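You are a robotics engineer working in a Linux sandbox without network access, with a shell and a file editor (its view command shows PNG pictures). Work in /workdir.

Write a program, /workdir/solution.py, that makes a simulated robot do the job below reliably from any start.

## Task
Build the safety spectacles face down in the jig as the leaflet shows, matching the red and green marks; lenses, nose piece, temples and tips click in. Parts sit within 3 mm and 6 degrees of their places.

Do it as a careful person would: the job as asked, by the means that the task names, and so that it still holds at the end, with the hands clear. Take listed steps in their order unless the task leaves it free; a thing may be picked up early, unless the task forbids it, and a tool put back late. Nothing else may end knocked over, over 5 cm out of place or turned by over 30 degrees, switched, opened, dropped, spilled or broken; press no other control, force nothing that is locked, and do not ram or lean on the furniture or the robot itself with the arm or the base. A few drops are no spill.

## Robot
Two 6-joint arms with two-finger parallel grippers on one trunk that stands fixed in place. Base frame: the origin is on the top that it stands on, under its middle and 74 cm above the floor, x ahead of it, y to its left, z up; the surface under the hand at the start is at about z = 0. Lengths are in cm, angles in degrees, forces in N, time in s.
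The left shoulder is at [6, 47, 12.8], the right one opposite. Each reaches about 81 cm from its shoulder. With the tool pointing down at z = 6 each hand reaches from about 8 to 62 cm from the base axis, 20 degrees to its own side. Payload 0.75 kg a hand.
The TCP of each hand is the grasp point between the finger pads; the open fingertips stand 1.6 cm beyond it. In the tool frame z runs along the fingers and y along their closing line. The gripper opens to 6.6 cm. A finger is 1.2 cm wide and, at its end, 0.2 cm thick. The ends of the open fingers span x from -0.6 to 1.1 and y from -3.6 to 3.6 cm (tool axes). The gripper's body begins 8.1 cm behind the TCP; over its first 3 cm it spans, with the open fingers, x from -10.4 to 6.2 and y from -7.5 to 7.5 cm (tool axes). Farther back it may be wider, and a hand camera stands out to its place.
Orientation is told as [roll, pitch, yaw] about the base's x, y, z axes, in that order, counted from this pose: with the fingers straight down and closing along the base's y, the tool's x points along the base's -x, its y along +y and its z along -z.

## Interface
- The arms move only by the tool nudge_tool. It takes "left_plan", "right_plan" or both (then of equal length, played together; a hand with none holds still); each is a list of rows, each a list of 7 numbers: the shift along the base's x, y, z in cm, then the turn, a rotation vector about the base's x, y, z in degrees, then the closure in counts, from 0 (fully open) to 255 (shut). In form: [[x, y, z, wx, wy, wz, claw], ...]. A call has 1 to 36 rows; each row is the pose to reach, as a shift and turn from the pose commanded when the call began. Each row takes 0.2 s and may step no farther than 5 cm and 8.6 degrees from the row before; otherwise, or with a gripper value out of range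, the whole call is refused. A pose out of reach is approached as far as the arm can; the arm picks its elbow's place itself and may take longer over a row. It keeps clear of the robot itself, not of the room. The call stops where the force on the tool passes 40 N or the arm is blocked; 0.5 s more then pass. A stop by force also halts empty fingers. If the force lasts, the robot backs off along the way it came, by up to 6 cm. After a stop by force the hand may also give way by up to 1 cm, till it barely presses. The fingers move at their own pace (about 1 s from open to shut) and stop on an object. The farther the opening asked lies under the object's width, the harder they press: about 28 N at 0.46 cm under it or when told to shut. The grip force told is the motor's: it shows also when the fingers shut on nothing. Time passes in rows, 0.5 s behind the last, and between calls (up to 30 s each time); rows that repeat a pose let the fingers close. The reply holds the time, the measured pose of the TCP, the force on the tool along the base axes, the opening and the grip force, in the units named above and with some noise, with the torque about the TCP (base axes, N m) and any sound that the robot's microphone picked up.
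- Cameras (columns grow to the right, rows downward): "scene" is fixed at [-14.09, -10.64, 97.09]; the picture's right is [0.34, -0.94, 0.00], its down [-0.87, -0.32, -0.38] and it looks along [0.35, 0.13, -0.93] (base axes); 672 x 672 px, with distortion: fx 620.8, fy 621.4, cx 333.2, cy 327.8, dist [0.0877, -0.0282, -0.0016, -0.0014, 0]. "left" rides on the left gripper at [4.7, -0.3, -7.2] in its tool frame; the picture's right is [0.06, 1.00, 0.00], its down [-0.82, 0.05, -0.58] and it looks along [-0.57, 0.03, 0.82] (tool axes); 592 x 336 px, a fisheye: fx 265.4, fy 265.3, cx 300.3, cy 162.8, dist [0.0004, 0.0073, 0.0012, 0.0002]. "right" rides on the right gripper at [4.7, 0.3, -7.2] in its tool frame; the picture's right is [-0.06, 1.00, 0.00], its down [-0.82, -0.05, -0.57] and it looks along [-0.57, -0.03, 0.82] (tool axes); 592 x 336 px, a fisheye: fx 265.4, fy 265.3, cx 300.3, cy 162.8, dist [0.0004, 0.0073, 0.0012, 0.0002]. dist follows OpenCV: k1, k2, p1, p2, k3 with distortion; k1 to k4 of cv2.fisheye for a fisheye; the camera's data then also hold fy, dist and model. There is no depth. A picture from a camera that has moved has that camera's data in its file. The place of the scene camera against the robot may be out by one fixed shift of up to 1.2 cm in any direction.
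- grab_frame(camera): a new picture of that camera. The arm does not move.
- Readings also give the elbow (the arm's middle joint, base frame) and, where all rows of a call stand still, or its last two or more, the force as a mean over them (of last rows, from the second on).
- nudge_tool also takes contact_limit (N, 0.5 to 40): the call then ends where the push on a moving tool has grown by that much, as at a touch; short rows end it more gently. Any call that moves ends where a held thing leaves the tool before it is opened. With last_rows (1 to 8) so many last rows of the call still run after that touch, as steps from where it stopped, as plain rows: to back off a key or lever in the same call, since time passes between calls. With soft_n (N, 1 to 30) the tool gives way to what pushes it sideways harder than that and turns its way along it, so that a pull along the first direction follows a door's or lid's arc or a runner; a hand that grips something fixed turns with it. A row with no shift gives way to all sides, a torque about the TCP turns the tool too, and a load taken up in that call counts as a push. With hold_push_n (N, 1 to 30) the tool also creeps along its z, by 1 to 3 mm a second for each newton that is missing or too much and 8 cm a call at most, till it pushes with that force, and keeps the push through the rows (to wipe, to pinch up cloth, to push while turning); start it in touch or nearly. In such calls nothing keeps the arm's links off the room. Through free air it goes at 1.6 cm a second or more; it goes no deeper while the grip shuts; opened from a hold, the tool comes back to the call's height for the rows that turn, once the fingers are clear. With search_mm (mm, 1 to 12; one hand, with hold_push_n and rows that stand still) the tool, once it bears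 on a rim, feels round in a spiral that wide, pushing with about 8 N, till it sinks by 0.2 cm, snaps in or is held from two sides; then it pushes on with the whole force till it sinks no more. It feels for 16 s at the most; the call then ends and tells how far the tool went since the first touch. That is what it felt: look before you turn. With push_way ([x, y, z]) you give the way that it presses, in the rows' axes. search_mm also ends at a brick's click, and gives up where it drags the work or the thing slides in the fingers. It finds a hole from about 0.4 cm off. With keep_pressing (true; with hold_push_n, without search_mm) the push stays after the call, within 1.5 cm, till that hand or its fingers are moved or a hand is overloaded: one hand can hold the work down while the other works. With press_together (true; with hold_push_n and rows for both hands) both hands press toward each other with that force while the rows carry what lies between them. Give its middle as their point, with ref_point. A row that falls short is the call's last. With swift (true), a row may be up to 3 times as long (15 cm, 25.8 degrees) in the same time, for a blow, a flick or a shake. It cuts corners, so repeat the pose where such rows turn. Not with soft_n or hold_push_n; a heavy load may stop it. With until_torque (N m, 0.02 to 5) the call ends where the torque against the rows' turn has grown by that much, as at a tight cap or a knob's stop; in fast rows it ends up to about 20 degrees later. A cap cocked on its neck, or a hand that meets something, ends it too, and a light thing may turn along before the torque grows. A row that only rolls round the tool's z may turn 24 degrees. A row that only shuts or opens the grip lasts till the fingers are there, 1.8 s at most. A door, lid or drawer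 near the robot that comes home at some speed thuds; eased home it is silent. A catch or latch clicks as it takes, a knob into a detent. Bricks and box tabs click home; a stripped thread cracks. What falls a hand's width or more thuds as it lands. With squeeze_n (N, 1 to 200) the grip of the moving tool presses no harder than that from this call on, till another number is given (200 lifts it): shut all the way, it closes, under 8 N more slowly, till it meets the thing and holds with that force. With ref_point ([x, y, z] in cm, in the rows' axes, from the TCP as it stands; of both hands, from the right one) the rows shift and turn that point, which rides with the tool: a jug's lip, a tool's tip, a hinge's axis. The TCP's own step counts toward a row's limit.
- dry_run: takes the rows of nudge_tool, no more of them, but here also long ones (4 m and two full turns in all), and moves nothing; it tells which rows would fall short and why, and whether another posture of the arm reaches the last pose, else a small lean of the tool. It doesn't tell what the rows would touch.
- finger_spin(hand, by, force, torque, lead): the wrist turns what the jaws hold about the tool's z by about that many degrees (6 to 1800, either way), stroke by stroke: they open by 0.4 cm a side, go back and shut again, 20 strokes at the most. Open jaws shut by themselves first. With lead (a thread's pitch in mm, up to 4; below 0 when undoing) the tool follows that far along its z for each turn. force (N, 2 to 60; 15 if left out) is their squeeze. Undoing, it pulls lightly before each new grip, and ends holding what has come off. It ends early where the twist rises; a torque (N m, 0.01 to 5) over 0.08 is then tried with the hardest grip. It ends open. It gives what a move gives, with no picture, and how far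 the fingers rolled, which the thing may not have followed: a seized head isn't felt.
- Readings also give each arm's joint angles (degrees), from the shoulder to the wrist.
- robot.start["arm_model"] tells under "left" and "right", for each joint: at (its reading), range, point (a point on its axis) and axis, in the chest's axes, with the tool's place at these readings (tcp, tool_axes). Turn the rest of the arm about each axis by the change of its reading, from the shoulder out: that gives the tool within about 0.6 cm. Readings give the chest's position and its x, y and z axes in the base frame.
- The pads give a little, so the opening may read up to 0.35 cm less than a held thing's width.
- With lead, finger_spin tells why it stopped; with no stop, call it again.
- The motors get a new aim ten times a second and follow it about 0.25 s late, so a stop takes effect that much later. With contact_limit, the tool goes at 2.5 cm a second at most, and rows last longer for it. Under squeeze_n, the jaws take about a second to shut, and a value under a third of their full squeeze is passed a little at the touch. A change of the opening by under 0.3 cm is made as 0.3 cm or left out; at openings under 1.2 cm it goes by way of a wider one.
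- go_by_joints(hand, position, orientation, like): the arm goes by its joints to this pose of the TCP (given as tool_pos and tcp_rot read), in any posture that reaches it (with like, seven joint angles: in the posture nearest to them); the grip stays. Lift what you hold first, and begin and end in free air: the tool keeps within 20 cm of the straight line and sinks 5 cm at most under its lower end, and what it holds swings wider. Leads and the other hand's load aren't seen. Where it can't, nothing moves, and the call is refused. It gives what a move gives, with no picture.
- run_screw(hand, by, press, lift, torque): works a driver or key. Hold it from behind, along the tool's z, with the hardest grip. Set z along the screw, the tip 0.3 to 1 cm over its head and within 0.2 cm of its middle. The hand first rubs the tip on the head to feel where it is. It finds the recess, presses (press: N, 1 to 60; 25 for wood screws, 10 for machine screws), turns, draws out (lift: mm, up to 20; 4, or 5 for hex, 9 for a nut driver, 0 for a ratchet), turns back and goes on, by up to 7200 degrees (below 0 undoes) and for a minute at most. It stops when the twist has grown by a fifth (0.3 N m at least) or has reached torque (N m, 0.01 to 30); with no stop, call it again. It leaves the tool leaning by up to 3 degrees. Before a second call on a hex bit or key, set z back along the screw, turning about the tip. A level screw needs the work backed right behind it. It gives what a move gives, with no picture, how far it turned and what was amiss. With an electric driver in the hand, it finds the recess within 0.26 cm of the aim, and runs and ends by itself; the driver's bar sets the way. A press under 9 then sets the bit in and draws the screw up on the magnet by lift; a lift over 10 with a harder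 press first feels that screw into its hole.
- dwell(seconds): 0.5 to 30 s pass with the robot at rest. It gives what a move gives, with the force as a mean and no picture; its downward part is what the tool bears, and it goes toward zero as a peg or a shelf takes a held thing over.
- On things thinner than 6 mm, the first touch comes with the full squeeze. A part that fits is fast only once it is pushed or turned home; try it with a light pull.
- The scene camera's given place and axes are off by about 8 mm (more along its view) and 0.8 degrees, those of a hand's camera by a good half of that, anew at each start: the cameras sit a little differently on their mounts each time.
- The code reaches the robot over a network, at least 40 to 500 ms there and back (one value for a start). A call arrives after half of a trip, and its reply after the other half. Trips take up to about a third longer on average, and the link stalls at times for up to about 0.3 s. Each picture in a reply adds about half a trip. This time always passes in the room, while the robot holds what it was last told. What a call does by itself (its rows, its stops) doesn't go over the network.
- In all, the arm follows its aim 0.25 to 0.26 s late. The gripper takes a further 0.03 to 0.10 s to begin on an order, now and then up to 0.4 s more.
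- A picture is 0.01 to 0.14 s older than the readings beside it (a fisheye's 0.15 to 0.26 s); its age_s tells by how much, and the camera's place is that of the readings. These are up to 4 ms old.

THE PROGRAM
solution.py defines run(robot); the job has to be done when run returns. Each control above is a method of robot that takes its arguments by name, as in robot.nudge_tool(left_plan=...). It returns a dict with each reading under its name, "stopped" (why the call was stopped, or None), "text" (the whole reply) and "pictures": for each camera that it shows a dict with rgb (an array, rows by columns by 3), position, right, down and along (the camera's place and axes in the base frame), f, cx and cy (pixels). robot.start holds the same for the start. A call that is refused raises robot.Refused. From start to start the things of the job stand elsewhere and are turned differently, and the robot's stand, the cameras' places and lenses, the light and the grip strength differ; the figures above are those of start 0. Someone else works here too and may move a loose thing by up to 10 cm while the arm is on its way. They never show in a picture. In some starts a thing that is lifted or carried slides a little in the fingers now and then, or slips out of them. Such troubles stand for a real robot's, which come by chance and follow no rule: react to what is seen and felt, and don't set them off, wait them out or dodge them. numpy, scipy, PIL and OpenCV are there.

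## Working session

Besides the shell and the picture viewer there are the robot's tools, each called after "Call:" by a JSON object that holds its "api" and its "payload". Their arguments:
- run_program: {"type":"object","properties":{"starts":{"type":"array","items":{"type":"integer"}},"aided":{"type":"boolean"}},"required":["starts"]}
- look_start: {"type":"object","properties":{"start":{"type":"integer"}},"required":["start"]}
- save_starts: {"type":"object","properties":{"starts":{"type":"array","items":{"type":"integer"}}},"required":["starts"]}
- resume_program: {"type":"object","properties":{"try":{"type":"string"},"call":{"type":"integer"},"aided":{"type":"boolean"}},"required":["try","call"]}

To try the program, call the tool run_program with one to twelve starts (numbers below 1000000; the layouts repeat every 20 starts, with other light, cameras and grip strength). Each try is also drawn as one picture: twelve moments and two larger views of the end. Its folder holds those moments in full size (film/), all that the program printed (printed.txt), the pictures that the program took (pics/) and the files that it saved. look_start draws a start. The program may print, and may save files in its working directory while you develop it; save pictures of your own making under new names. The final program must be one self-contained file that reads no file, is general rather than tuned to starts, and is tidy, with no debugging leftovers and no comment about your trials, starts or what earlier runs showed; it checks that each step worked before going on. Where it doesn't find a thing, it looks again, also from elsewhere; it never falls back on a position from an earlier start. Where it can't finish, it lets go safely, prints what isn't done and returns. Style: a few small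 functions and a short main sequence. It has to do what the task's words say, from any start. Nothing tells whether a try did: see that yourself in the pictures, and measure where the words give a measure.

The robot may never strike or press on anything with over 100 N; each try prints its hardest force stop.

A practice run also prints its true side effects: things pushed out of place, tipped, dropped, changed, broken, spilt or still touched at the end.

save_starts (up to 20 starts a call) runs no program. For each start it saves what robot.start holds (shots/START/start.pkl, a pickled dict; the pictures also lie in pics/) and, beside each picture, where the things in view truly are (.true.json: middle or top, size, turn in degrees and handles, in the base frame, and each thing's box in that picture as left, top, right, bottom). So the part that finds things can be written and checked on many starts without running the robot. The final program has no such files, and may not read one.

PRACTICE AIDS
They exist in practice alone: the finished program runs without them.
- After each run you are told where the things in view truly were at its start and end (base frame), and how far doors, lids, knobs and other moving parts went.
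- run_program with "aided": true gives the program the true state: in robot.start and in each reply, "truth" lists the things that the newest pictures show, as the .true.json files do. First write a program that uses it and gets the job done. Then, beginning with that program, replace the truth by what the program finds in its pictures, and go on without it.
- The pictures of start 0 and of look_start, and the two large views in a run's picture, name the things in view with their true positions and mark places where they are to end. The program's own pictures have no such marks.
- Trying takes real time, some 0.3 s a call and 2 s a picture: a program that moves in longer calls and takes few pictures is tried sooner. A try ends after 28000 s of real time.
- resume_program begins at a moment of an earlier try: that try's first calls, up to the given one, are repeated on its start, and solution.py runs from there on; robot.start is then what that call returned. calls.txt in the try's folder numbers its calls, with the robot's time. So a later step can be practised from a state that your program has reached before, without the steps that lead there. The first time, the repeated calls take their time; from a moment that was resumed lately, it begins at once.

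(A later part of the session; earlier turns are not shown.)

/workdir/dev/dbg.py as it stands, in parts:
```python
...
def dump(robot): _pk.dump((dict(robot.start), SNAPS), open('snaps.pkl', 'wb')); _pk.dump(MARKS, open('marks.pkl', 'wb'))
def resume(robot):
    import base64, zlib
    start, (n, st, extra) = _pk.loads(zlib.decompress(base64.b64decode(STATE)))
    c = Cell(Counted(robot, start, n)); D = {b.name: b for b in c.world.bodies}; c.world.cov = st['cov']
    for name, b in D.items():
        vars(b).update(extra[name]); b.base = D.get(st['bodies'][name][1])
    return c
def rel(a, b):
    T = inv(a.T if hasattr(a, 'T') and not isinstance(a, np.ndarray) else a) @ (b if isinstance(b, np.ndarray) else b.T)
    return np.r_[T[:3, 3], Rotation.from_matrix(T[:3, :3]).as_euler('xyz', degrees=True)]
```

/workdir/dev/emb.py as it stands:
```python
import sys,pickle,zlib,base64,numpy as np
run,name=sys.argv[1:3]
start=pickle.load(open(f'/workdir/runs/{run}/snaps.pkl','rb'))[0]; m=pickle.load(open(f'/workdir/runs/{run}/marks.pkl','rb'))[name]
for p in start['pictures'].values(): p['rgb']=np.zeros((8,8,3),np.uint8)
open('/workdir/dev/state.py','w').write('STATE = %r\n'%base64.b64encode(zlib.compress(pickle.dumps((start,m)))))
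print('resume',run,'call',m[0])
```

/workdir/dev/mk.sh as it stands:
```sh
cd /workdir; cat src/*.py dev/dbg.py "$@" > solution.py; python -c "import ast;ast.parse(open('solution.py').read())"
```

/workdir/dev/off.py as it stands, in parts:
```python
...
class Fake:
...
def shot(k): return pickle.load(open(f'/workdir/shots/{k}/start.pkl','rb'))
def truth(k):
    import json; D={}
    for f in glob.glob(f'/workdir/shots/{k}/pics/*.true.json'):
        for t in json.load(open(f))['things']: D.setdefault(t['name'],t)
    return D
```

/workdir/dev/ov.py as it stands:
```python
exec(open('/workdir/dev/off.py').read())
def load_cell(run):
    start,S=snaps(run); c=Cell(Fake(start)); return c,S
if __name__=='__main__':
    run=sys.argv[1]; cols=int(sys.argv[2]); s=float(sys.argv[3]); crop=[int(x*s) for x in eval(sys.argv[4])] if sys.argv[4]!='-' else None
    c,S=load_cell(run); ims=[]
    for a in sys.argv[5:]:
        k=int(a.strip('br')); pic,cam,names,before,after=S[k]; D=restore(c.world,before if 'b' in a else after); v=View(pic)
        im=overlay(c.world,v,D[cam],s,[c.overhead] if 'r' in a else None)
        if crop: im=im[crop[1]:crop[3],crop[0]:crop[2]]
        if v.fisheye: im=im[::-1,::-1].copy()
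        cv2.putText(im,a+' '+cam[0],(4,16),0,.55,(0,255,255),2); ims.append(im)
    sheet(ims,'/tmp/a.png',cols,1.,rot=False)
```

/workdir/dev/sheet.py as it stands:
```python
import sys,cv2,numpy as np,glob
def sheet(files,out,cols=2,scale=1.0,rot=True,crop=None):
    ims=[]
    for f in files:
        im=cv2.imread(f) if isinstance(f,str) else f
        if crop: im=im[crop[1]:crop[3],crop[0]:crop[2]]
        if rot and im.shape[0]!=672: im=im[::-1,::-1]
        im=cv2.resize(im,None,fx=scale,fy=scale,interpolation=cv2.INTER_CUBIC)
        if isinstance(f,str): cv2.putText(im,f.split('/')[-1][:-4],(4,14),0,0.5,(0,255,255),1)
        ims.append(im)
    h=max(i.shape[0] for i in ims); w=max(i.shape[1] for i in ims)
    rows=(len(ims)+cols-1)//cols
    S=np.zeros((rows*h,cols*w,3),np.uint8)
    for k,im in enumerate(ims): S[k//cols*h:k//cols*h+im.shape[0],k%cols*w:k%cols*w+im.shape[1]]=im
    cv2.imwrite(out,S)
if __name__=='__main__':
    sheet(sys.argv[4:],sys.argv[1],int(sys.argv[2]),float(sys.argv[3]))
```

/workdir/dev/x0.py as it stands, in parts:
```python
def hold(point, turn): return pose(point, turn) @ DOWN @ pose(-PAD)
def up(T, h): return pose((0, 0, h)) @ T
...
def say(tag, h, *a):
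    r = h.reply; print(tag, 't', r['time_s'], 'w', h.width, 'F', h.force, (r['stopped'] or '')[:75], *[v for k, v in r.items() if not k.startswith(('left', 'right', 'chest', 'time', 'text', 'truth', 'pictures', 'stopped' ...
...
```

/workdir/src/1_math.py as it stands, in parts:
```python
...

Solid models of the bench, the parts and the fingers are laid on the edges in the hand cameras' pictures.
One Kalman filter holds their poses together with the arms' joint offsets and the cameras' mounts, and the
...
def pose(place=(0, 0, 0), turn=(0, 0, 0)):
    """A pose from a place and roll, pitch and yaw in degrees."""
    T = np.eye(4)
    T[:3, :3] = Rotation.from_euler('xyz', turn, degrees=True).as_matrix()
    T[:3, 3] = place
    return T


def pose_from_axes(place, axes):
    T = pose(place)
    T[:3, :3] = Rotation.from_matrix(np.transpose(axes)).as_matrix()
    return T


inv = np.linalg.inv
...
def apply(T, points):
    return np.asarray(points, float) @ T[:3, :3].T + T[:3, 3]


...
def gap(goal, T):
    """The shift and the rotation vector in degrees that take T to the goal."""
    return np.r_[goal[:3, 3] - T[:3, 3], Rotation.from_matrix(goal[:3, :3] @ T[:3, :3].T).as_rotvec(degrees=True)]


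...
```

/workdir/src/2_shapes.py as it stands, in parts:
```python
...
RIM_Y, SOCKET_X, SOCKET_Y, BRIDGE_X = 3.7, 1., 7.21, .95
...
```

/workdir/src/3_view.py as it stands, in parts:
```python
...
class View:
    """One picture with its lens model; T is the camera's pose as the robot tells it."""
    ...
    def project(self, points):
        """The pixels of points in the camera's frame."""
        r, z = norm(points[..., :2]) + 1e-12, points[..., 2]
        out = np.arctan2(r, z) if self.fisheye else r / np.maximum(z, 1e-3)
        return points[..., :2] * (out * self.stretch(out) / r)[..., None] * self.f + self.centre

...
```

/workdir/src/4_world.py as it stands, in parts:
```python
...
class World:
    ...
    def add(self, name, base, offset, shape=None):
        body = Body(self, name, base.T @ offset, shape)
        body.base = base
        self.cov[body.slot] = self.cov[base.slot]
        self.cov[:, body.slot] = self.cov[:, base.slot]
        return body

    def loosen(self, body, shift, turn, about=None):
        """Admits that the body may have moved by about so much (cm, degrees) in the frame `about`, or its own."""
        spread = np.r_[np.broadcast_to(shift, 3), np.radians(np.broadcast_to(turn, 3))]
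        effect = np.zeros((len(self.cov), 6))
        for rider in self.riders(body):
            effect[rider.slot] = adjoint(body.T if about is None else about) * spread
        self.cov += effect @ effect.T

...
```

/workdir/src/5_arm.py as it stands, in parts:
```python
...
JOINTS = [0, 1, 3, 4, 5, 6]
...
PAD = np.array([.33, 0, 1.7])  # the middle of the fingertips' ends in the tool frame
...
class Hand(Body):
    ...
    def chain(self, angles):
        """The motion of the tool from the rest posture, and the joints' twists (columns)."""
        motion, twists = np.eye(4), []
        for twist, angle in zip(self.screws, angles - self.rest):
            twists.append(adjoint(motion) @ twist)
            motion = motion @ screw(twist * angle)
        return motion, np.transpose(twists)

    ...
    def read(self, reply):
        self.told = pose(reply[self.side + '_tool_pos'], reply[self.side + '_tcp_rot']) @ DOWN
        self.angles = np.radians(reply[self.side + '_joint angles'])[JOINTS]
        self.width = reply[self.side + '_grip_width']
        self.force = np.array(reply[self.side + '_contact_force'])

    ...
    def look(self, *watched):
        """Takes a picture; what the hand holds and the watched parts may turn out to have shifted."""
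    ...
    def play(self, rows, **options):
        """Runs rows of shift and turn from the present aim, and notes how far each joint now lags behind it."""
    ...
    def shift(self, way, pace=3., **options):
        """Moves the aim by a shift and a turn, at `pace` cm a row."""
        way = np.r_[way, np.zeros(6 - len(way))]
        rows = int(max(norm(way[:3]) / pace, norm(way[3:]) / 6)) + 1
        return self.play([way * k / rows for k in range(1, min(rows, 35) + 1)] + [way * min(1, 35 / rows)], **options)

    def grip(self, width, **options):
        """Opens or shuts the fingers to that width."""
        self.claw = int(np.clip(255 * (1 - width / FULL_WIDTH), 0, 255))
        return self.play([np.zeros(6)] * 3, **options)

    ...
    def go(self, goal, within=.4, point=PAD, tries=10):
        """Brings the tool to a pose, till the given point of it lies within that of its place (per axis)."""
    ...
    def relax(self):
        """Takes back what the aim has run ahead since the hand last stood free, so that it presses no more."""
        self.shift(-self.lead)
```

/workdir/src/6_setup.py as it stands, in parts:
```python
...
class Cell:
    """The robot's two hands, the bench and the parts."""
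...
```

Call:
{"api": "resume_program", "payload": {"try": "010_start0", "call": 48, "aided": true}}

```text
start 0: the program ran to its end; ended at 214 s after 114 calls; force stops 0; side effects: none; picture: runs/019_start0/film.png
truly, at the start (base frame, cm): frame front middle [22.5, 27.0, 3.0], turned -90.0 degrees; side shield middle [22.1, -15.5, 3.2], turned -90.0 degrees; side shield middle [22.1, -20.5, 3.2], turned -90.0 degrees; red-dot lens middle [32.0, 32.0, 2.8], turned -90.0 degrees; red-band temple middle [31.0, -15.5, 6.2], turned -90.0 degrees; ear tip middle [29.9, -25.5, 4.0], turned -90.0 degrees; green-dot lens middle [32.2, 22.0, 2.8], turned -92.0 degrees; green-band temple middle [31.0, -20.5, 6.2], turned -90.0 degrees; ear tip middle [29.9, -30.5, 4.0], turned -90.0 degrees; nose piece middle [30.6, -38.3, 0.8], turned 94.0 degrees; leaflet middle [51.0, -10.6, 13.3], turned -93.0 degrees; steel test ball middle [44.0, 29.0, 1.2], turned -90.0 degrees
truly, at the end (base frame, cm): frame front middle [25.9, 2.1, 3.6], turned -90.0 degrees; side shield middle [22.1, -15.5, 3.2], turned -90.0 degrees; side shield middle [22.1, -20.5, 3.2], turned -90.0 degrees; red-dot lens middle [25.9, 5.8, 3.6], turned -90.0 degrees; red-band temple middle [31.0, -15.5, 6.2], turned -90.0 degrees; ear tip middle [29.9, -25.5, 4.0], turned -90.0 degrees; green-dot lens middle [25.9, -1.7, 3.6], turned -89.0 degrees; green-band temple middle [31.0, -20.5, 6.2], turned -90.0 degrees; ear tip middle [29.9, -30.5, 4.0], turned -90.0 degrees; nose piece middle [30.6, -38.3, 0.8], turned 94.0 degrees; leaflet middle [51.0, -10.6, 13.3], turned -93.0 degrees; steel test ball middle [44.0, 29.0, 1.2], turned -90.0 degrees
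[ 6.26 20.05  2.56  1.31 -0.17 -0.26] 0.9811568337278178
at grip t 70.7 w 5.4 F [ 1.7 -0.5 -2.8]  True [ 0.01  0.04  0.02 -0.06 -0.1  -0.23]
shut t 74.3 w 3.78 F [1.1 0.1 0.4]  [-0.02 -0.   -0.01 -0.69  0.17 -0.48] [ 6.15 20.03  2.69 -0.63  0.56 -1.3 ]
lifted t 76.4 w 3.78 F [ 0.5 -0.2 -4.5]  [-0.02 -0.01 -0.02 -0.73  0.22 -0.55] 0.9243545098115448
[-0.28  0.03  1.27 -0.3   0.2   0.1 ] 0.7848817502670637 0.902872693313208
True -2,-2,70 1,-5,73 7,-19,75 11,-6,49 12,-6,41 13,-2,30 14,-2,29 14,-2,29 [ 2.8 -3.4  5.4]
[-0.03  0.07  0.31 -1.03 -0.73 -0.04] 0.8215996803691283
open t 105.9 w 5.04 F [ 3.1 -2.7  2.4] 
released [ 0.01  0.1   0.22 -0.52 -0.61  0.21] 0.9844744904143957 [-0.07  0.05  3.05  0.25  0.14 -0.2 ]
MARK green 98
search t 134.1 w 0.0 F [  5.4 -10.7  10.8]  [-0.2, 0.19, 0.01] [-0.49 -0.05 -0.1  -1.1  -4.03  1.37]
pressed [-0.    0.15  0.19 -1.37 -0.66 -0.58] 0.9771280636006182 [-0.07  0.05  3.06  0.27  0.15 -0.22]
[ 5.99 29.99  2.64 -0.35 -0.48 -0.04] 1.0
at grip t 153.6 w 5.38 F [-2.   1.4 -0.5]  True [-0.01  0.08 -0.08 -0.04 -0.03 -0.14]
shut t 156.8 w 3.78 F [-0.6  0.7  0.1]  [ 0.09 -0.01 -0.08 -1.53 -0.21 -2.33] [ 5.95 29.96  2.72 -0.69  0.28 -2.37]
lifted t 158.8 w 3.78 F [ 0.2 -0.6 -3.9]  [ 0.1  -0.01 -0.09 -1.56 -0.29 -2.52] 0.8132611300117223
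[-0.36  0.07  1.14 -0.14  0.28  0.08] 0.8820688716400736 0.8947905581785919
False -9,10,61 -1,2,61 1,-3,42 4,-12,39 6,-17,35 [ 0.4 -0.5  5. ]
[-0.14 -0.05  0.39 -0.41 -0.44 -0.05] 0.921130851692082
open t 184.2 w 4.93 F [ 2.3 -2.3  4.3] 
released [-0.19  0.12  0.2   0.02  0.23  0.07] 0.9684587911545363 [-0.06  0.05  3.06  0.27  0.36 -0.3 ]
MARK red 154
search t 210.3 w 0.0 F [ 5.  -6.4  7.3]  [-0.29, 0.06, 0.02] [-0.45 -0.16 -0.08 -1.16 -2.43  1.58]
pressed [-0.17  0.11  0.17 -0.37  0.01 -0.11] 0.9517727570961491 [-0.06  0.05  3.06  0.26  0.37 -0.27]
MARK lenses 162
```

```bash
cd /workdir; python dev/emb.py 019_start0 green; cat > dev/x2.py <<'EOF'
def run(robot):
    global VERBOSE; VERBOSE = False
    c = resume(robot); robot = c.robot
    try:
        w = c.world; L, R = c.hands['left'], c.hands['right']; B = c.bench; F = c.parts['frame']
        P = c.parts['green lens']; seat = F.T @ pose((0, -RIM_Y, .17))
        L.grip(0); press = hold((0, 0, .6), (0, -15, -90))
        L.go(up(seat @ press, .4), .15)
        for i in range(16):
            e = gap(seat @ press, L.T); miss = apply(seat @ press, PAD) - apply(L.T, PAD)
            L.play([[miss[0] * .6, miss[1] * .6, -.4, *(.5 * e[3:])]]); say('push', L, -miss, -e[3:])
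            if L.reply.get('heard') or L.force[2] > 32: break
        print(L.lead); L.relax(); say('relaxed', L, gap(seat @ press, L.T))
        L.shift((0, 0, 4)); L.grip(6.6); w.loosen(P, .15, 3); L.look(F); print('pressed', rel(seat, P), P.match, rel(B, F))
    finally: dump(robot)
EOF
sh dev/mk.sh dev/state.py dev/x0.py dev/x2.py; python dev/ov.py 019_start0 3 2 "(170,20,420,200)" 9r 11r 12r 12
```

```text
resume 019_start0 call 98
```

Call:
{"api": "resume_program", "payload": {"try": "019_start0", "call": 98, "aided": true}}

```text
start 0: the program ran to its end; ended at 120 s after 11 calls; force stops 0; side effects: none; picture: runs/020_start0/film.png
truly, at the start (base frame, cm): frame front middle [22.5, 27.0, 3.0], turned -90.0 degrees; side shield middle [22.1, -15.5, 3.2], turned -90.0 degrees; side shield middle [22.1, -20.5, 3.2], turned -90.0 degrees; red-dot lens middle [32.0, 32.0, 2.8], turned -90.0 degrees; red-band temple middle [31.0, -15.5, 6.2], turned -90.0 degrees; ear tip middle [29.9, -25.5, 4.0], turned -90.0 degrees; green-dot lens middle [32.2, 22.0, 2.8], turned -92.0 degrees; green-band temple middle [31.0, -20.5, 6.2], turned -90.0 degrees; ear tip middle [29.9, -30.5, 4.0], turned -90.0 degrees; nose piece middle [30.6, -38.3, 0.8], turned 94.0 degrees; leaflet middle [51.0, -10.6, 13.3], turned -93.0 degrees; steel test ball middle [44.0, 29.0, 1.2], turned -90.0 degrees
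truly, at the end (base frame, cm): frame front middle [26.0, 1.9, 3.6], turned -90.0 degrees; side shield middle [22.1, -15.5, 3.2], turned -90.0 degrees; side shield middle [22.1, -20.5, 3.2], turned -90.0 degrees; red-dot lens middle [32.0, 32.0, 2.8], turned -90.0 degrees; red-band temple middle [31.0, -15.5, 6.2], turned -90.0 degrees; ear tip middle [29.9, -25.5, 4.0], turned -90.0 degrees; green-dot lens middle [26.0, -1.8, 3.5], turned -90.0 degrees; green-band temple middle [31.0, -20.5, 6.2], turned -90.0 degrees; ear tip middle [29.9, -30.5, 4.0], turned -90.0 degrees; nose piece middle [30.6, -38.3, 0.8], turned 94.0 degrees; leaflet middle [51.0, -10.6, 13.3], turned -93.0 degrees; steel test ball middle [44.0, 29.0, 1.2], turned -90.0 degrees
push t 113.0 w 0.0 F [ 0.4 -2.   6.9]  [0.1  0.05 0.34] [ 0.01 -0.37  0.12]
push t 113.9 w 0.0 F [-2.1  4.2  9.1]  [0.11 0.06 0.14] [ 0.   -0.37  0.2 ]
push t 114.7 w 0.0 F [-1.1  3.4 12.9]  [0.11 0.06 0.13] [-0.1  -0.08  0.21]
push t 115.5 w 0.0 F [-0.6  4.9 18.4]  snap [ 0.1  -0.07  0.11] [-0.51 -0.09  0.29]
[-0.34  0.24 -2.12  1.81  0.93 -0.54]
relaxed t 116.5 w 0.0 F [-2.5  5.2 -1.7]  [-0.12  0.1  -0.24  0.41 -0.   -0.29]
pressed [ 0.01 -0.02  0.12  0.25 -0.09  0.19] 0.9293045956728287 [-0.06  0.04  3.05  0.23  0.12 -0.18]
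```

View /tmp/a.png

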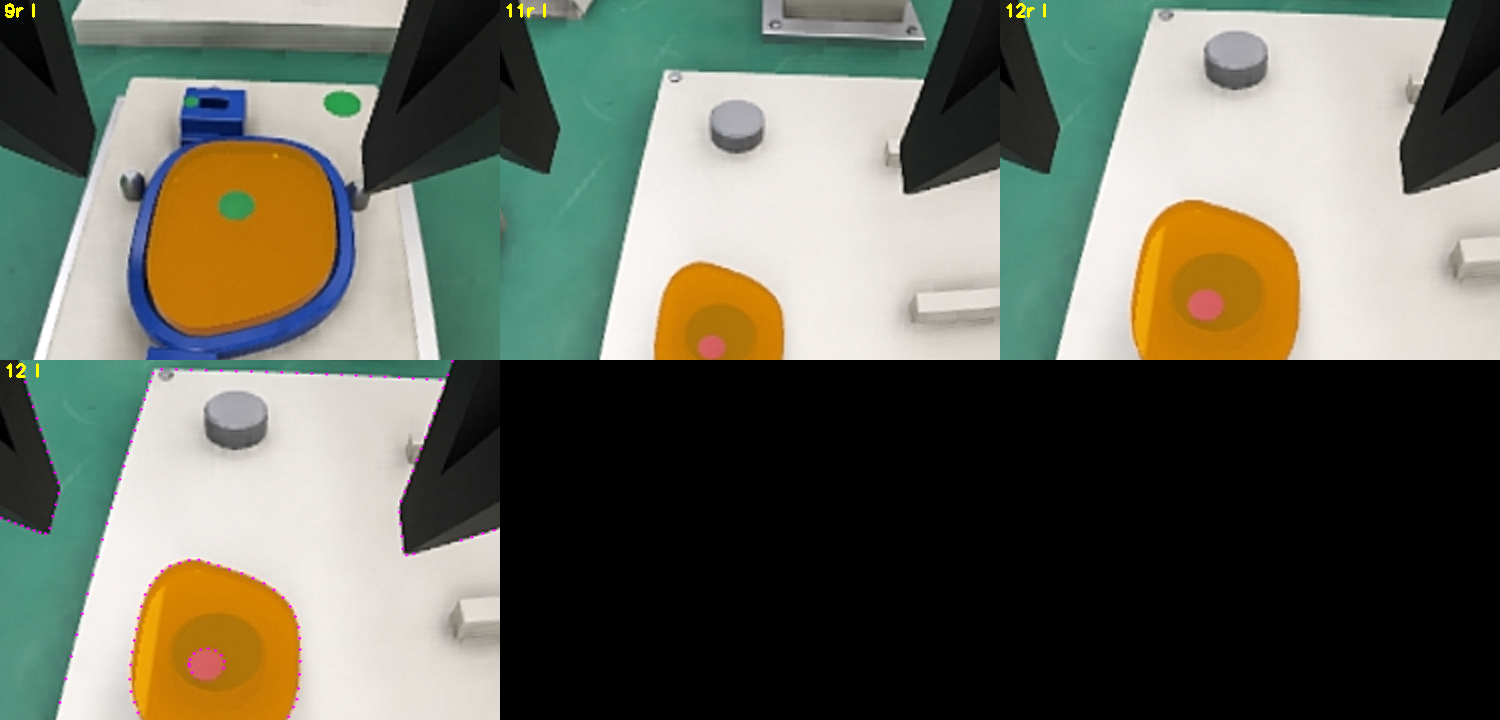

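```bash
cd /workdir; cat > dev/o4.py <<'EOF'
exec(open('/workdir/dev/off.py').read())
J=[(26,2),(31,7),(31,-3),(31,2),(26,12),(21,7),(21,-8),(31,7),(31,-3),(31,-3),(31,2),(26,2),(21,2),(26,-3),(26,-3),(31,7),(26,7),(31,7),(26,2),(31,-3)]
ims=[]
for k in range(20):
    t=truth(k); j=np.r_[J[k],0]
    f=lambda n,o=j:'(%5.1f %5.1f %3.1f y%4d t%2d)'%(*(np.array(t[n]['centre'])-o),(t[n]['yaw']+90+180)%360-180,t[n]['tilt']) if n in t else '-'
    print('%2d'%k,'%-9s'%str(J[k]).replace(' ',''),'N',f('nose piece'),'R',f('red-dot lens',j+[6,30,0]),'G',f('green-dot lens',j+[6,20,0]),'Lf',f('leaflet')[:-5],'F',f('frame front',j+[-3.5,25,0])[1:11])
    if 'nose piece' in t:
        s=shot(k); v=View(s['pictures']['scene']); u=v.project(apply(inv(v.T),t['nose piece']['centre'])).astype(int)
        im=np.pad(s['pictures']['scene']['rgb'][...,::-1],((40,40),(40,40),(0,0)))[u[1]:u[1]+80,u[0]:u[0]+80]
        im=cv2.resize(im,None,fx=2.5,fy=2.5,interpolation=cv2.INTER_CUBIC); cv2.putText(im,str(k),(4,16),0,.55,(0,255,255),2); ims.append(im)
sheet(ims,'/tmp/a.png',7,1.,rot=False)
EOF
python dev/o4.py
```

```text
 0 (26,2)    N (  4.6 -40.3 0.8 y-176 t14) R (  0.0   0.0 2.8 y   0 t 0) G (  0.2   0.0 2.8 y  -2 t 0) Lf ( 25.0 -12.6 13.3 y  -3 F   0.0   0.
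 1 (31,7)    N ( -6.2  -7.4 1.1 y-169 t 6) R ( -0.1  -0.1 2.8 y   0 t 0) G ( -0.2   2.4 2.4 y -11 t22) Lf ( 26.1   2.1 13.3 y  12 F   0.0   0.
 2 (31,-3)   N ( 11.7 -41.0 0.8 y  33 t14) R (  0.0   0.0 2.8 y   0 t 0) G (  0.0   1.8 2.6 y  -8 t27) Lf ( 21.0  -7.9 13.3 y  11 F   0.5   0.
 3 (31,2)    N (  3.0 -36.7 1.0 y-176 t38) R (  0.0  -0.6 2.8 y  -9 t 0) G (  0.0   0.0 2.8 y   0 t 0) Lf ( 27.1 -10.0 13.3 y -11 F   0.0   0.
 4 (26,12)   N (  5.3 -39.3 0.8 y 139 t14) R (  0.0   0.0 2.8 y   0 t 0) G ( -0.5   3.2 2.3 y   9 t17) Lf ( 26.1 -13.7 13.3 y -19 F   0.0   0.
 5 (21,7)    N ( -5.6 -11.2 1.2 y  48 t34) R (  0.0  -0.7 2.8 y   1 t 0) G (  0.2   1.4 2.7 y   6 t26) Lf ( 26.4  -3.6 13.3 y -13 F   0.0   0.
 6 (21,-8)   N ( -7.0 -11.9 1.1 y-155 t90) R ( -0.4   0.4 2.8 y   2 t 0) G ( -0.1   1.4 2.7 y  -3 t31) Lf ( 27.0  -3.7 13.3 y  -4 F   0.0   0.
 7 (31,7)    N (  5.7  -5.1 1.0 y -80 t38) R (  0.0   0.0 2.8 y   0 t 0) G ( -0.7   1.3 2.7 y  -4 t33) Lf ( 23.8 -10.0 13.3 y  15 F   0.0   0.
 8 (31,-3)   N (  7.2 -11.6 0.8 y-178 t14) R (  0.0   0.0 2.8 y   0 t 0) G (  0.2   3.0 2.3 y  -3 t18) Lf ( 25.8 -10.7 13.3 y -16 F   0.0   0.
 9 (31,-3)   N (  7.3  -9.9 0.8 y -23 t14) R ( -0.9  -1.4 2.6 y -10 t29) G (  0.0   0.0 2.8 y   0 t 0) Lf ( 21.8 -12.4 13.3 y   1 F   0.0   0.
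10 (31,2)    N (  9.7 -31.8 0.8 y -75 t14) R ( -0.4  -0.1 2.8 y  -9 t 0) G (  0.5   3.2 2.3 y   1 t17) Lf ( 28.5   1.3 13.3 y  -3 F   0.0   0.
11 (26,2)    N (  5.2 -39.0 0.8 y  58 t14) R (  0.0   0.0 2.8 y   0 t 0) G (  0.0   1.8 2.6 y   4 t25) Lf ( 29.2  -6.0 13.3 y   0 F   0.0   0.
12 (21,2)    N (-12.4   2.8 0.8 y -68 t14) R (  0.0   0.0 2.8 y   0 t 0) G ( -0.5   0.5 2.8 y   2 t 0) Lf ( 25.2  -8.9 13.3 y -16 F   0.0   0.
13 (26,-3)   N - R (  0.0   0.0 2.8 y   0 t 0) G ( -0.3   1.6 2.6 y  -5 t28) Lf ( 28.0  -5.5 13.3 y  -6 F   0.0   0.
14 (26,-3)   N (-17.5 -10.7 0.8 y  82 t14) R ( -0.6   0.4 2.8 y   2 t 0) G (  0.4   2.2 2.5 y  -1 t20) Lf ( 24.8  -3.1 13.3 y -15 F   0.0   0.
15 (31,7)    N (-15.3   0.7 0.8 y -11 t14) R ( -0.8  -1.2 2.7 y  -1 t33) G ( -0.4   1.4 2.7 y   1 t30) Lf ( 26.6  -2.9 13.3 y -10 F   0.0   0.
16 (26,7)    N ( 11.2  -8.2 0.8 y 170 t14) R ( -0.4  -0.5 2.8 y   2 t 0) G ( -0.3   3.0 2.3 y   0 t18) Lf ( 26.6 -10.1 13.3 y   0 F   0.0   0.
17 (31,7)    N ( -9.4  -6.2 0.8 y-124 t14) R (  0.5  -1.0 2.8 y   0 t 0) G (  0.0   0.0 2.8 y   0 t 0) Lf ( 28.3  -7.9 13.3 y  15 F   0.0   0.
18 (26,2)    N ( 12.1 -29.1 0.8 y -22 t14) R (  0.0   0.0 2.8 y   0 t 0) G ( -0.1   0.1 2.8 y   0 t 0) Lf ( 27.1  -9.5 13.3 y   4 F   0.0   0.
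19 (31,-3)   N (-15.9  -6.1 0.8 y  73 t14) R (  0.0   0.0 2.8 y   0 t 0) G ( -0.3   0.9 2.8 y   4 t 0) Lf ( 26.0  -0.6 13.3 y  -8 F   0.0   0.
```

View /tmp/a.png

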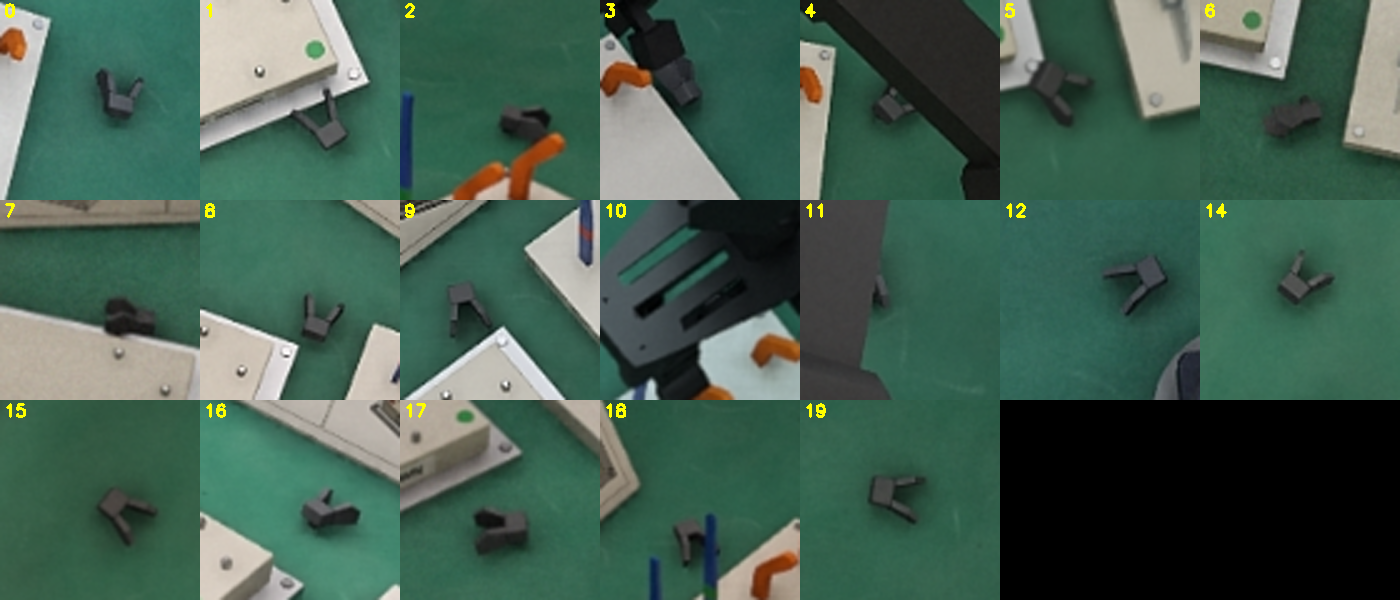

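```bash
cd /workdir; cat > dev/o4.py <<'EOF'
exec(open('/workdir/dev/off.py').read())
import scipy; print(scipy.__version__, np.__version__, cv2.__version__, sys.version)
for k in (0,7):
  s=shot(k); c=Cell(Fake(s))
  for h in c.hands.values():
    m=s['arm_model'][h.side]; T0=pose_from_axes(np.add(m['tcp'],s['chest position']),m['tool_axes'])
    q=h.rest.copy(); q[:]=0; M,tw=h.chain(q); T=M@T0
    print(h.side,np.round(m['at'],1), np.abs(T0-h.told).max().round(3)); print(np.round(T[:3],2).tolist()); print(np.round(tw[3:].T,2).tolist())
    P=np.array(m['point'])[JOINTS]+s['chest position']; print([np.round(apply(h.chain(np.r_[q[:i],h.rest[i:]])[0],P[i]),2).tolist() for i in range(6)], m['range'][0])
for k in range(20):
    s=shot(k); print(k,s['left_tool_pos'],s['right_tool_pos'],np.round(s['pictures']['scene']['position']), s['right_tcp_rot'])
for k in (3,5,6,7): print(truth(k)['nose piece'])
EOF
python dev/o4.py
```

```text
1.16.1 2.3.5 4.12.0 3.13.15 (main, Aug  5 2026, 12:25:43) [GCC 15.3.0]
left [52.2 18.6  0.  65.9 -0.  96.2 52.1] 0.03
[[1.0, 0.0, -0.0, 11.93], [-0.0, 1.0, 0.0, 47.02], [0.0, -0.0, 1.0, 92.77]]
[[0.0, 0.0, -1.0], [0.0, 1.0, 0.0], [0.0, 1.0, 0.0], [-0.0, 0.0, -1.0], [0.0, 1.0, -0.0], [0.0, -0.0, -1.0]]
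[[5.98, 47.02, 8.0], [5.98, 47.02, 12.8], [11.94, 47.02, 42.8], [11.93, 47.02, 62.8], [11.94, 47.02, 72.8], [11.94, 47.02, 83.27]] [-175.0, 175.0]
right [ 50.8  12.5   0.   64.5   0.1 103.6  50.6] 0.04
[[1.0, -0.0, -0.0, 11.94], [0.0, 1.0, 0.0, -46.98], [0.0, -0.0, 1.0, 92.77]]
[[0.0, 0.0, 1.0], [-0.0, 1.0, 0.0], [-0.0, 1.0, -0.0], [0.0, 0.0, 1.0], [0.0, 1.0, -0.0], [0.0, 0.0, 1.0]]
[[5.98, -46.98, 8.0], [5.98, -46.98, 12.8], [11.93, -46.98, 42.8], [11.93, -46.98, 62.81], [11.94, -46.98, 72.8], [11.94, -46.98, 83.27]] [-175.0, 175.0]
left [40.4  6.7  0.  82.5 -0.  91.5 40.3] 0.01
[[1.0, 0.0, -0.0, 11.95], [-0.0, 1.0, -0.0, 46.99], [0.0, 0.0, 1.0, 92.78]]
[[0.0, 0.0, -1.0], [0.0, 1.0, 0.0], [0.0, 1.0, -0.0], [-0.0, -0.0, -1.0], [0.0, 1.0, 0.0], [-0.0, 0.0, -1.0]]
[[6.0, 46.99, 8.0], [6.0, 46.99, 12.8], [11.95, 46.98, 42.8], [11.96, 46.98, 62.81], [11.96, 46.99, 72.8], [11.95, 46.99, 83.28]] [-175.0, 175.0]
right [51.2 13.2  0.  73.7  0.  93.8 51.1] 0.01
[[1.0, -0.0, -0.0, 11.93], [0.0, 1.0, -0.0, -47.01], [0.0, 0.0, 1.0, 92.79]]
[[0.0, 0.0, 1.0], [-0.0, 1.0, 0.0], [-0.0, 1.0, -0.0], [-0.0, 0.0, 1.0], [-0.0, 1.0, 0.0], [-0.0, -0.0, 1.0]]
[[6.0, -47.01, 8.0], [6.0, -47.01, 12.8], [11.95, -47.01, 42.8], [11.95, -47.01, 62.81], [11.95, -47.02, 72.81], [11.94, -47.01, 83.29]] [-175.0, 175.0]
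0 [33.48, 11.59, 22.25] [32.13, -14.99, 27.57] [-14. -11.  97.] [-0.4, 0.4, 0.1]
1 [35.36, 22.46, 24.69] [33.55, -11.41, 22.25] [-11.  17. 127.] [-0.6, 0.4, 0.0]
2 [35.17, 4.6, 22.21] [28.0, -21.75, 31.18] [-30.  48.  62.] [-0.5, 0.4, 0.1]
3 [32.95, 13.16, 27.24] [30.38, -18.21, 25.81] [ 4. 14. 98.] [-0.5, 0.3, 0.0]
4 [30.23, 29.03, 33.57] [29.03, -0.73, 22.1] [ -6.  12. 102.] [-0.9, 0.4, 0.0]
5 [36.43, 20.71, 22.38] [33.61, -11.18, 22.29] [-0. 13. 99.] [-0.6, 0.3, 0.1]
6 [29.0, -0.43, 22.04] [28.81, -35.4, 33.5] [-10. -17.  94.] [-0.2, 0.3, 0.0]
7 [35.86, 21.64, 22.38] [32.55, -14.0, 22.34] [-12.  -3. 128.] [-0.5, 0.4, 0.0]
8 [34.93, 6.33, 24.35] [38.78, -33.66, 26.41] [-12. -15. 129.] [-0.3, 0.5, 0.2]
9 [34.42, 8.44, 22.29] [27.61, -22.24, 30.48] [ 3.  9. 96.] [-0.4, 0.3, 0.0]
10 [34.21, 9.29, 22.26] [30.09, -18.73, 27.44] [  9.  12. 100.] [-0.4, 0.4, 0.1]
11 [34.47, 8.22, 24.56] [31.43, -16.48, 22.41] [  5. -29.  98.] [-0.4, 0.3, 0.1]
12 [33.55, 11.28, 22.34] [26.4, -12.06, 28.15] [-13.   9.  96.] [-0.7, 0.3, 0.0]
13 [35.18, 4.16, 22.21] [34.95, -22.96, 22.41] [-58. 144. 137.] [-0.5, 0.4, 0.1]
14 [28.97, 1.37, 22.14] [41.42, -31.02, 22.4] [ -4.  33. 128.] [-0.3, 0.5, 0.1]
15 [32.24, 14.78, 26.07] [33.55, -11.38, 22.33] [11. 35. 93.] [-0.5, 0.3, 0.0]
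16 [30.19, 18.52, 26.02] [28.34, -6.22, 27.54] [-27. -38.  64.] [-0.7, 0.4, 0.1]
17 [35.33, 22.51, 22.44] [28.15, -6.97, 27.28] [-49.  56.  90.] [-0.7, 0.3, 0.0]
18 [34.41, 8.54, 22.27] [30.32, -18.39, 28.38] [-20.  40.  80.] [-0.4, 0.3, 0.0]
19 [35.21, 4.09, 22.22] [33.96, -24.44, 22.44] [ -5.   1. 130.] [-0.4, 0.4, 0.1]
{'name': 'nose piece', 'centre': [34.0, -34.7, 1.0], 'size': [2.7, 3.0, 2.0], 'yaw': 94.0, 'tilt': 38, 'foot_top_z': [-0.8, 2.8], 'box': [470, 134, 491, 154]}
{'name': 'nose piece', 'centre': [15.4, -4.2, 1.2], 'size': [2.7, 3.0, 2.0], 'yaw': -42.0, 'tilt': 34, 'foot_top_z': [-0.5, 2.8], 'box': [408, 278, 436, 305]}
{'name': 'nose piece', 'centre': [14.0, -19.9, 1.1], 'size': [2.7, 3.0, 2.0], 'yaw': 115.0, 'tilt': 90, 'foot_top_z': [-0.5, 2.7], 'box': [376, 343, 400, 360]}
{'name': 'nose piece', 'centre': [36.7, 1.9, 1.0], 'size': [2.7, 3.0, 2.0], 'yaw': -170.0, 'tilt': 38, 'foot_top_z': [-0.8, 2.8], 'box': [372, 262, 393, 279]}
```

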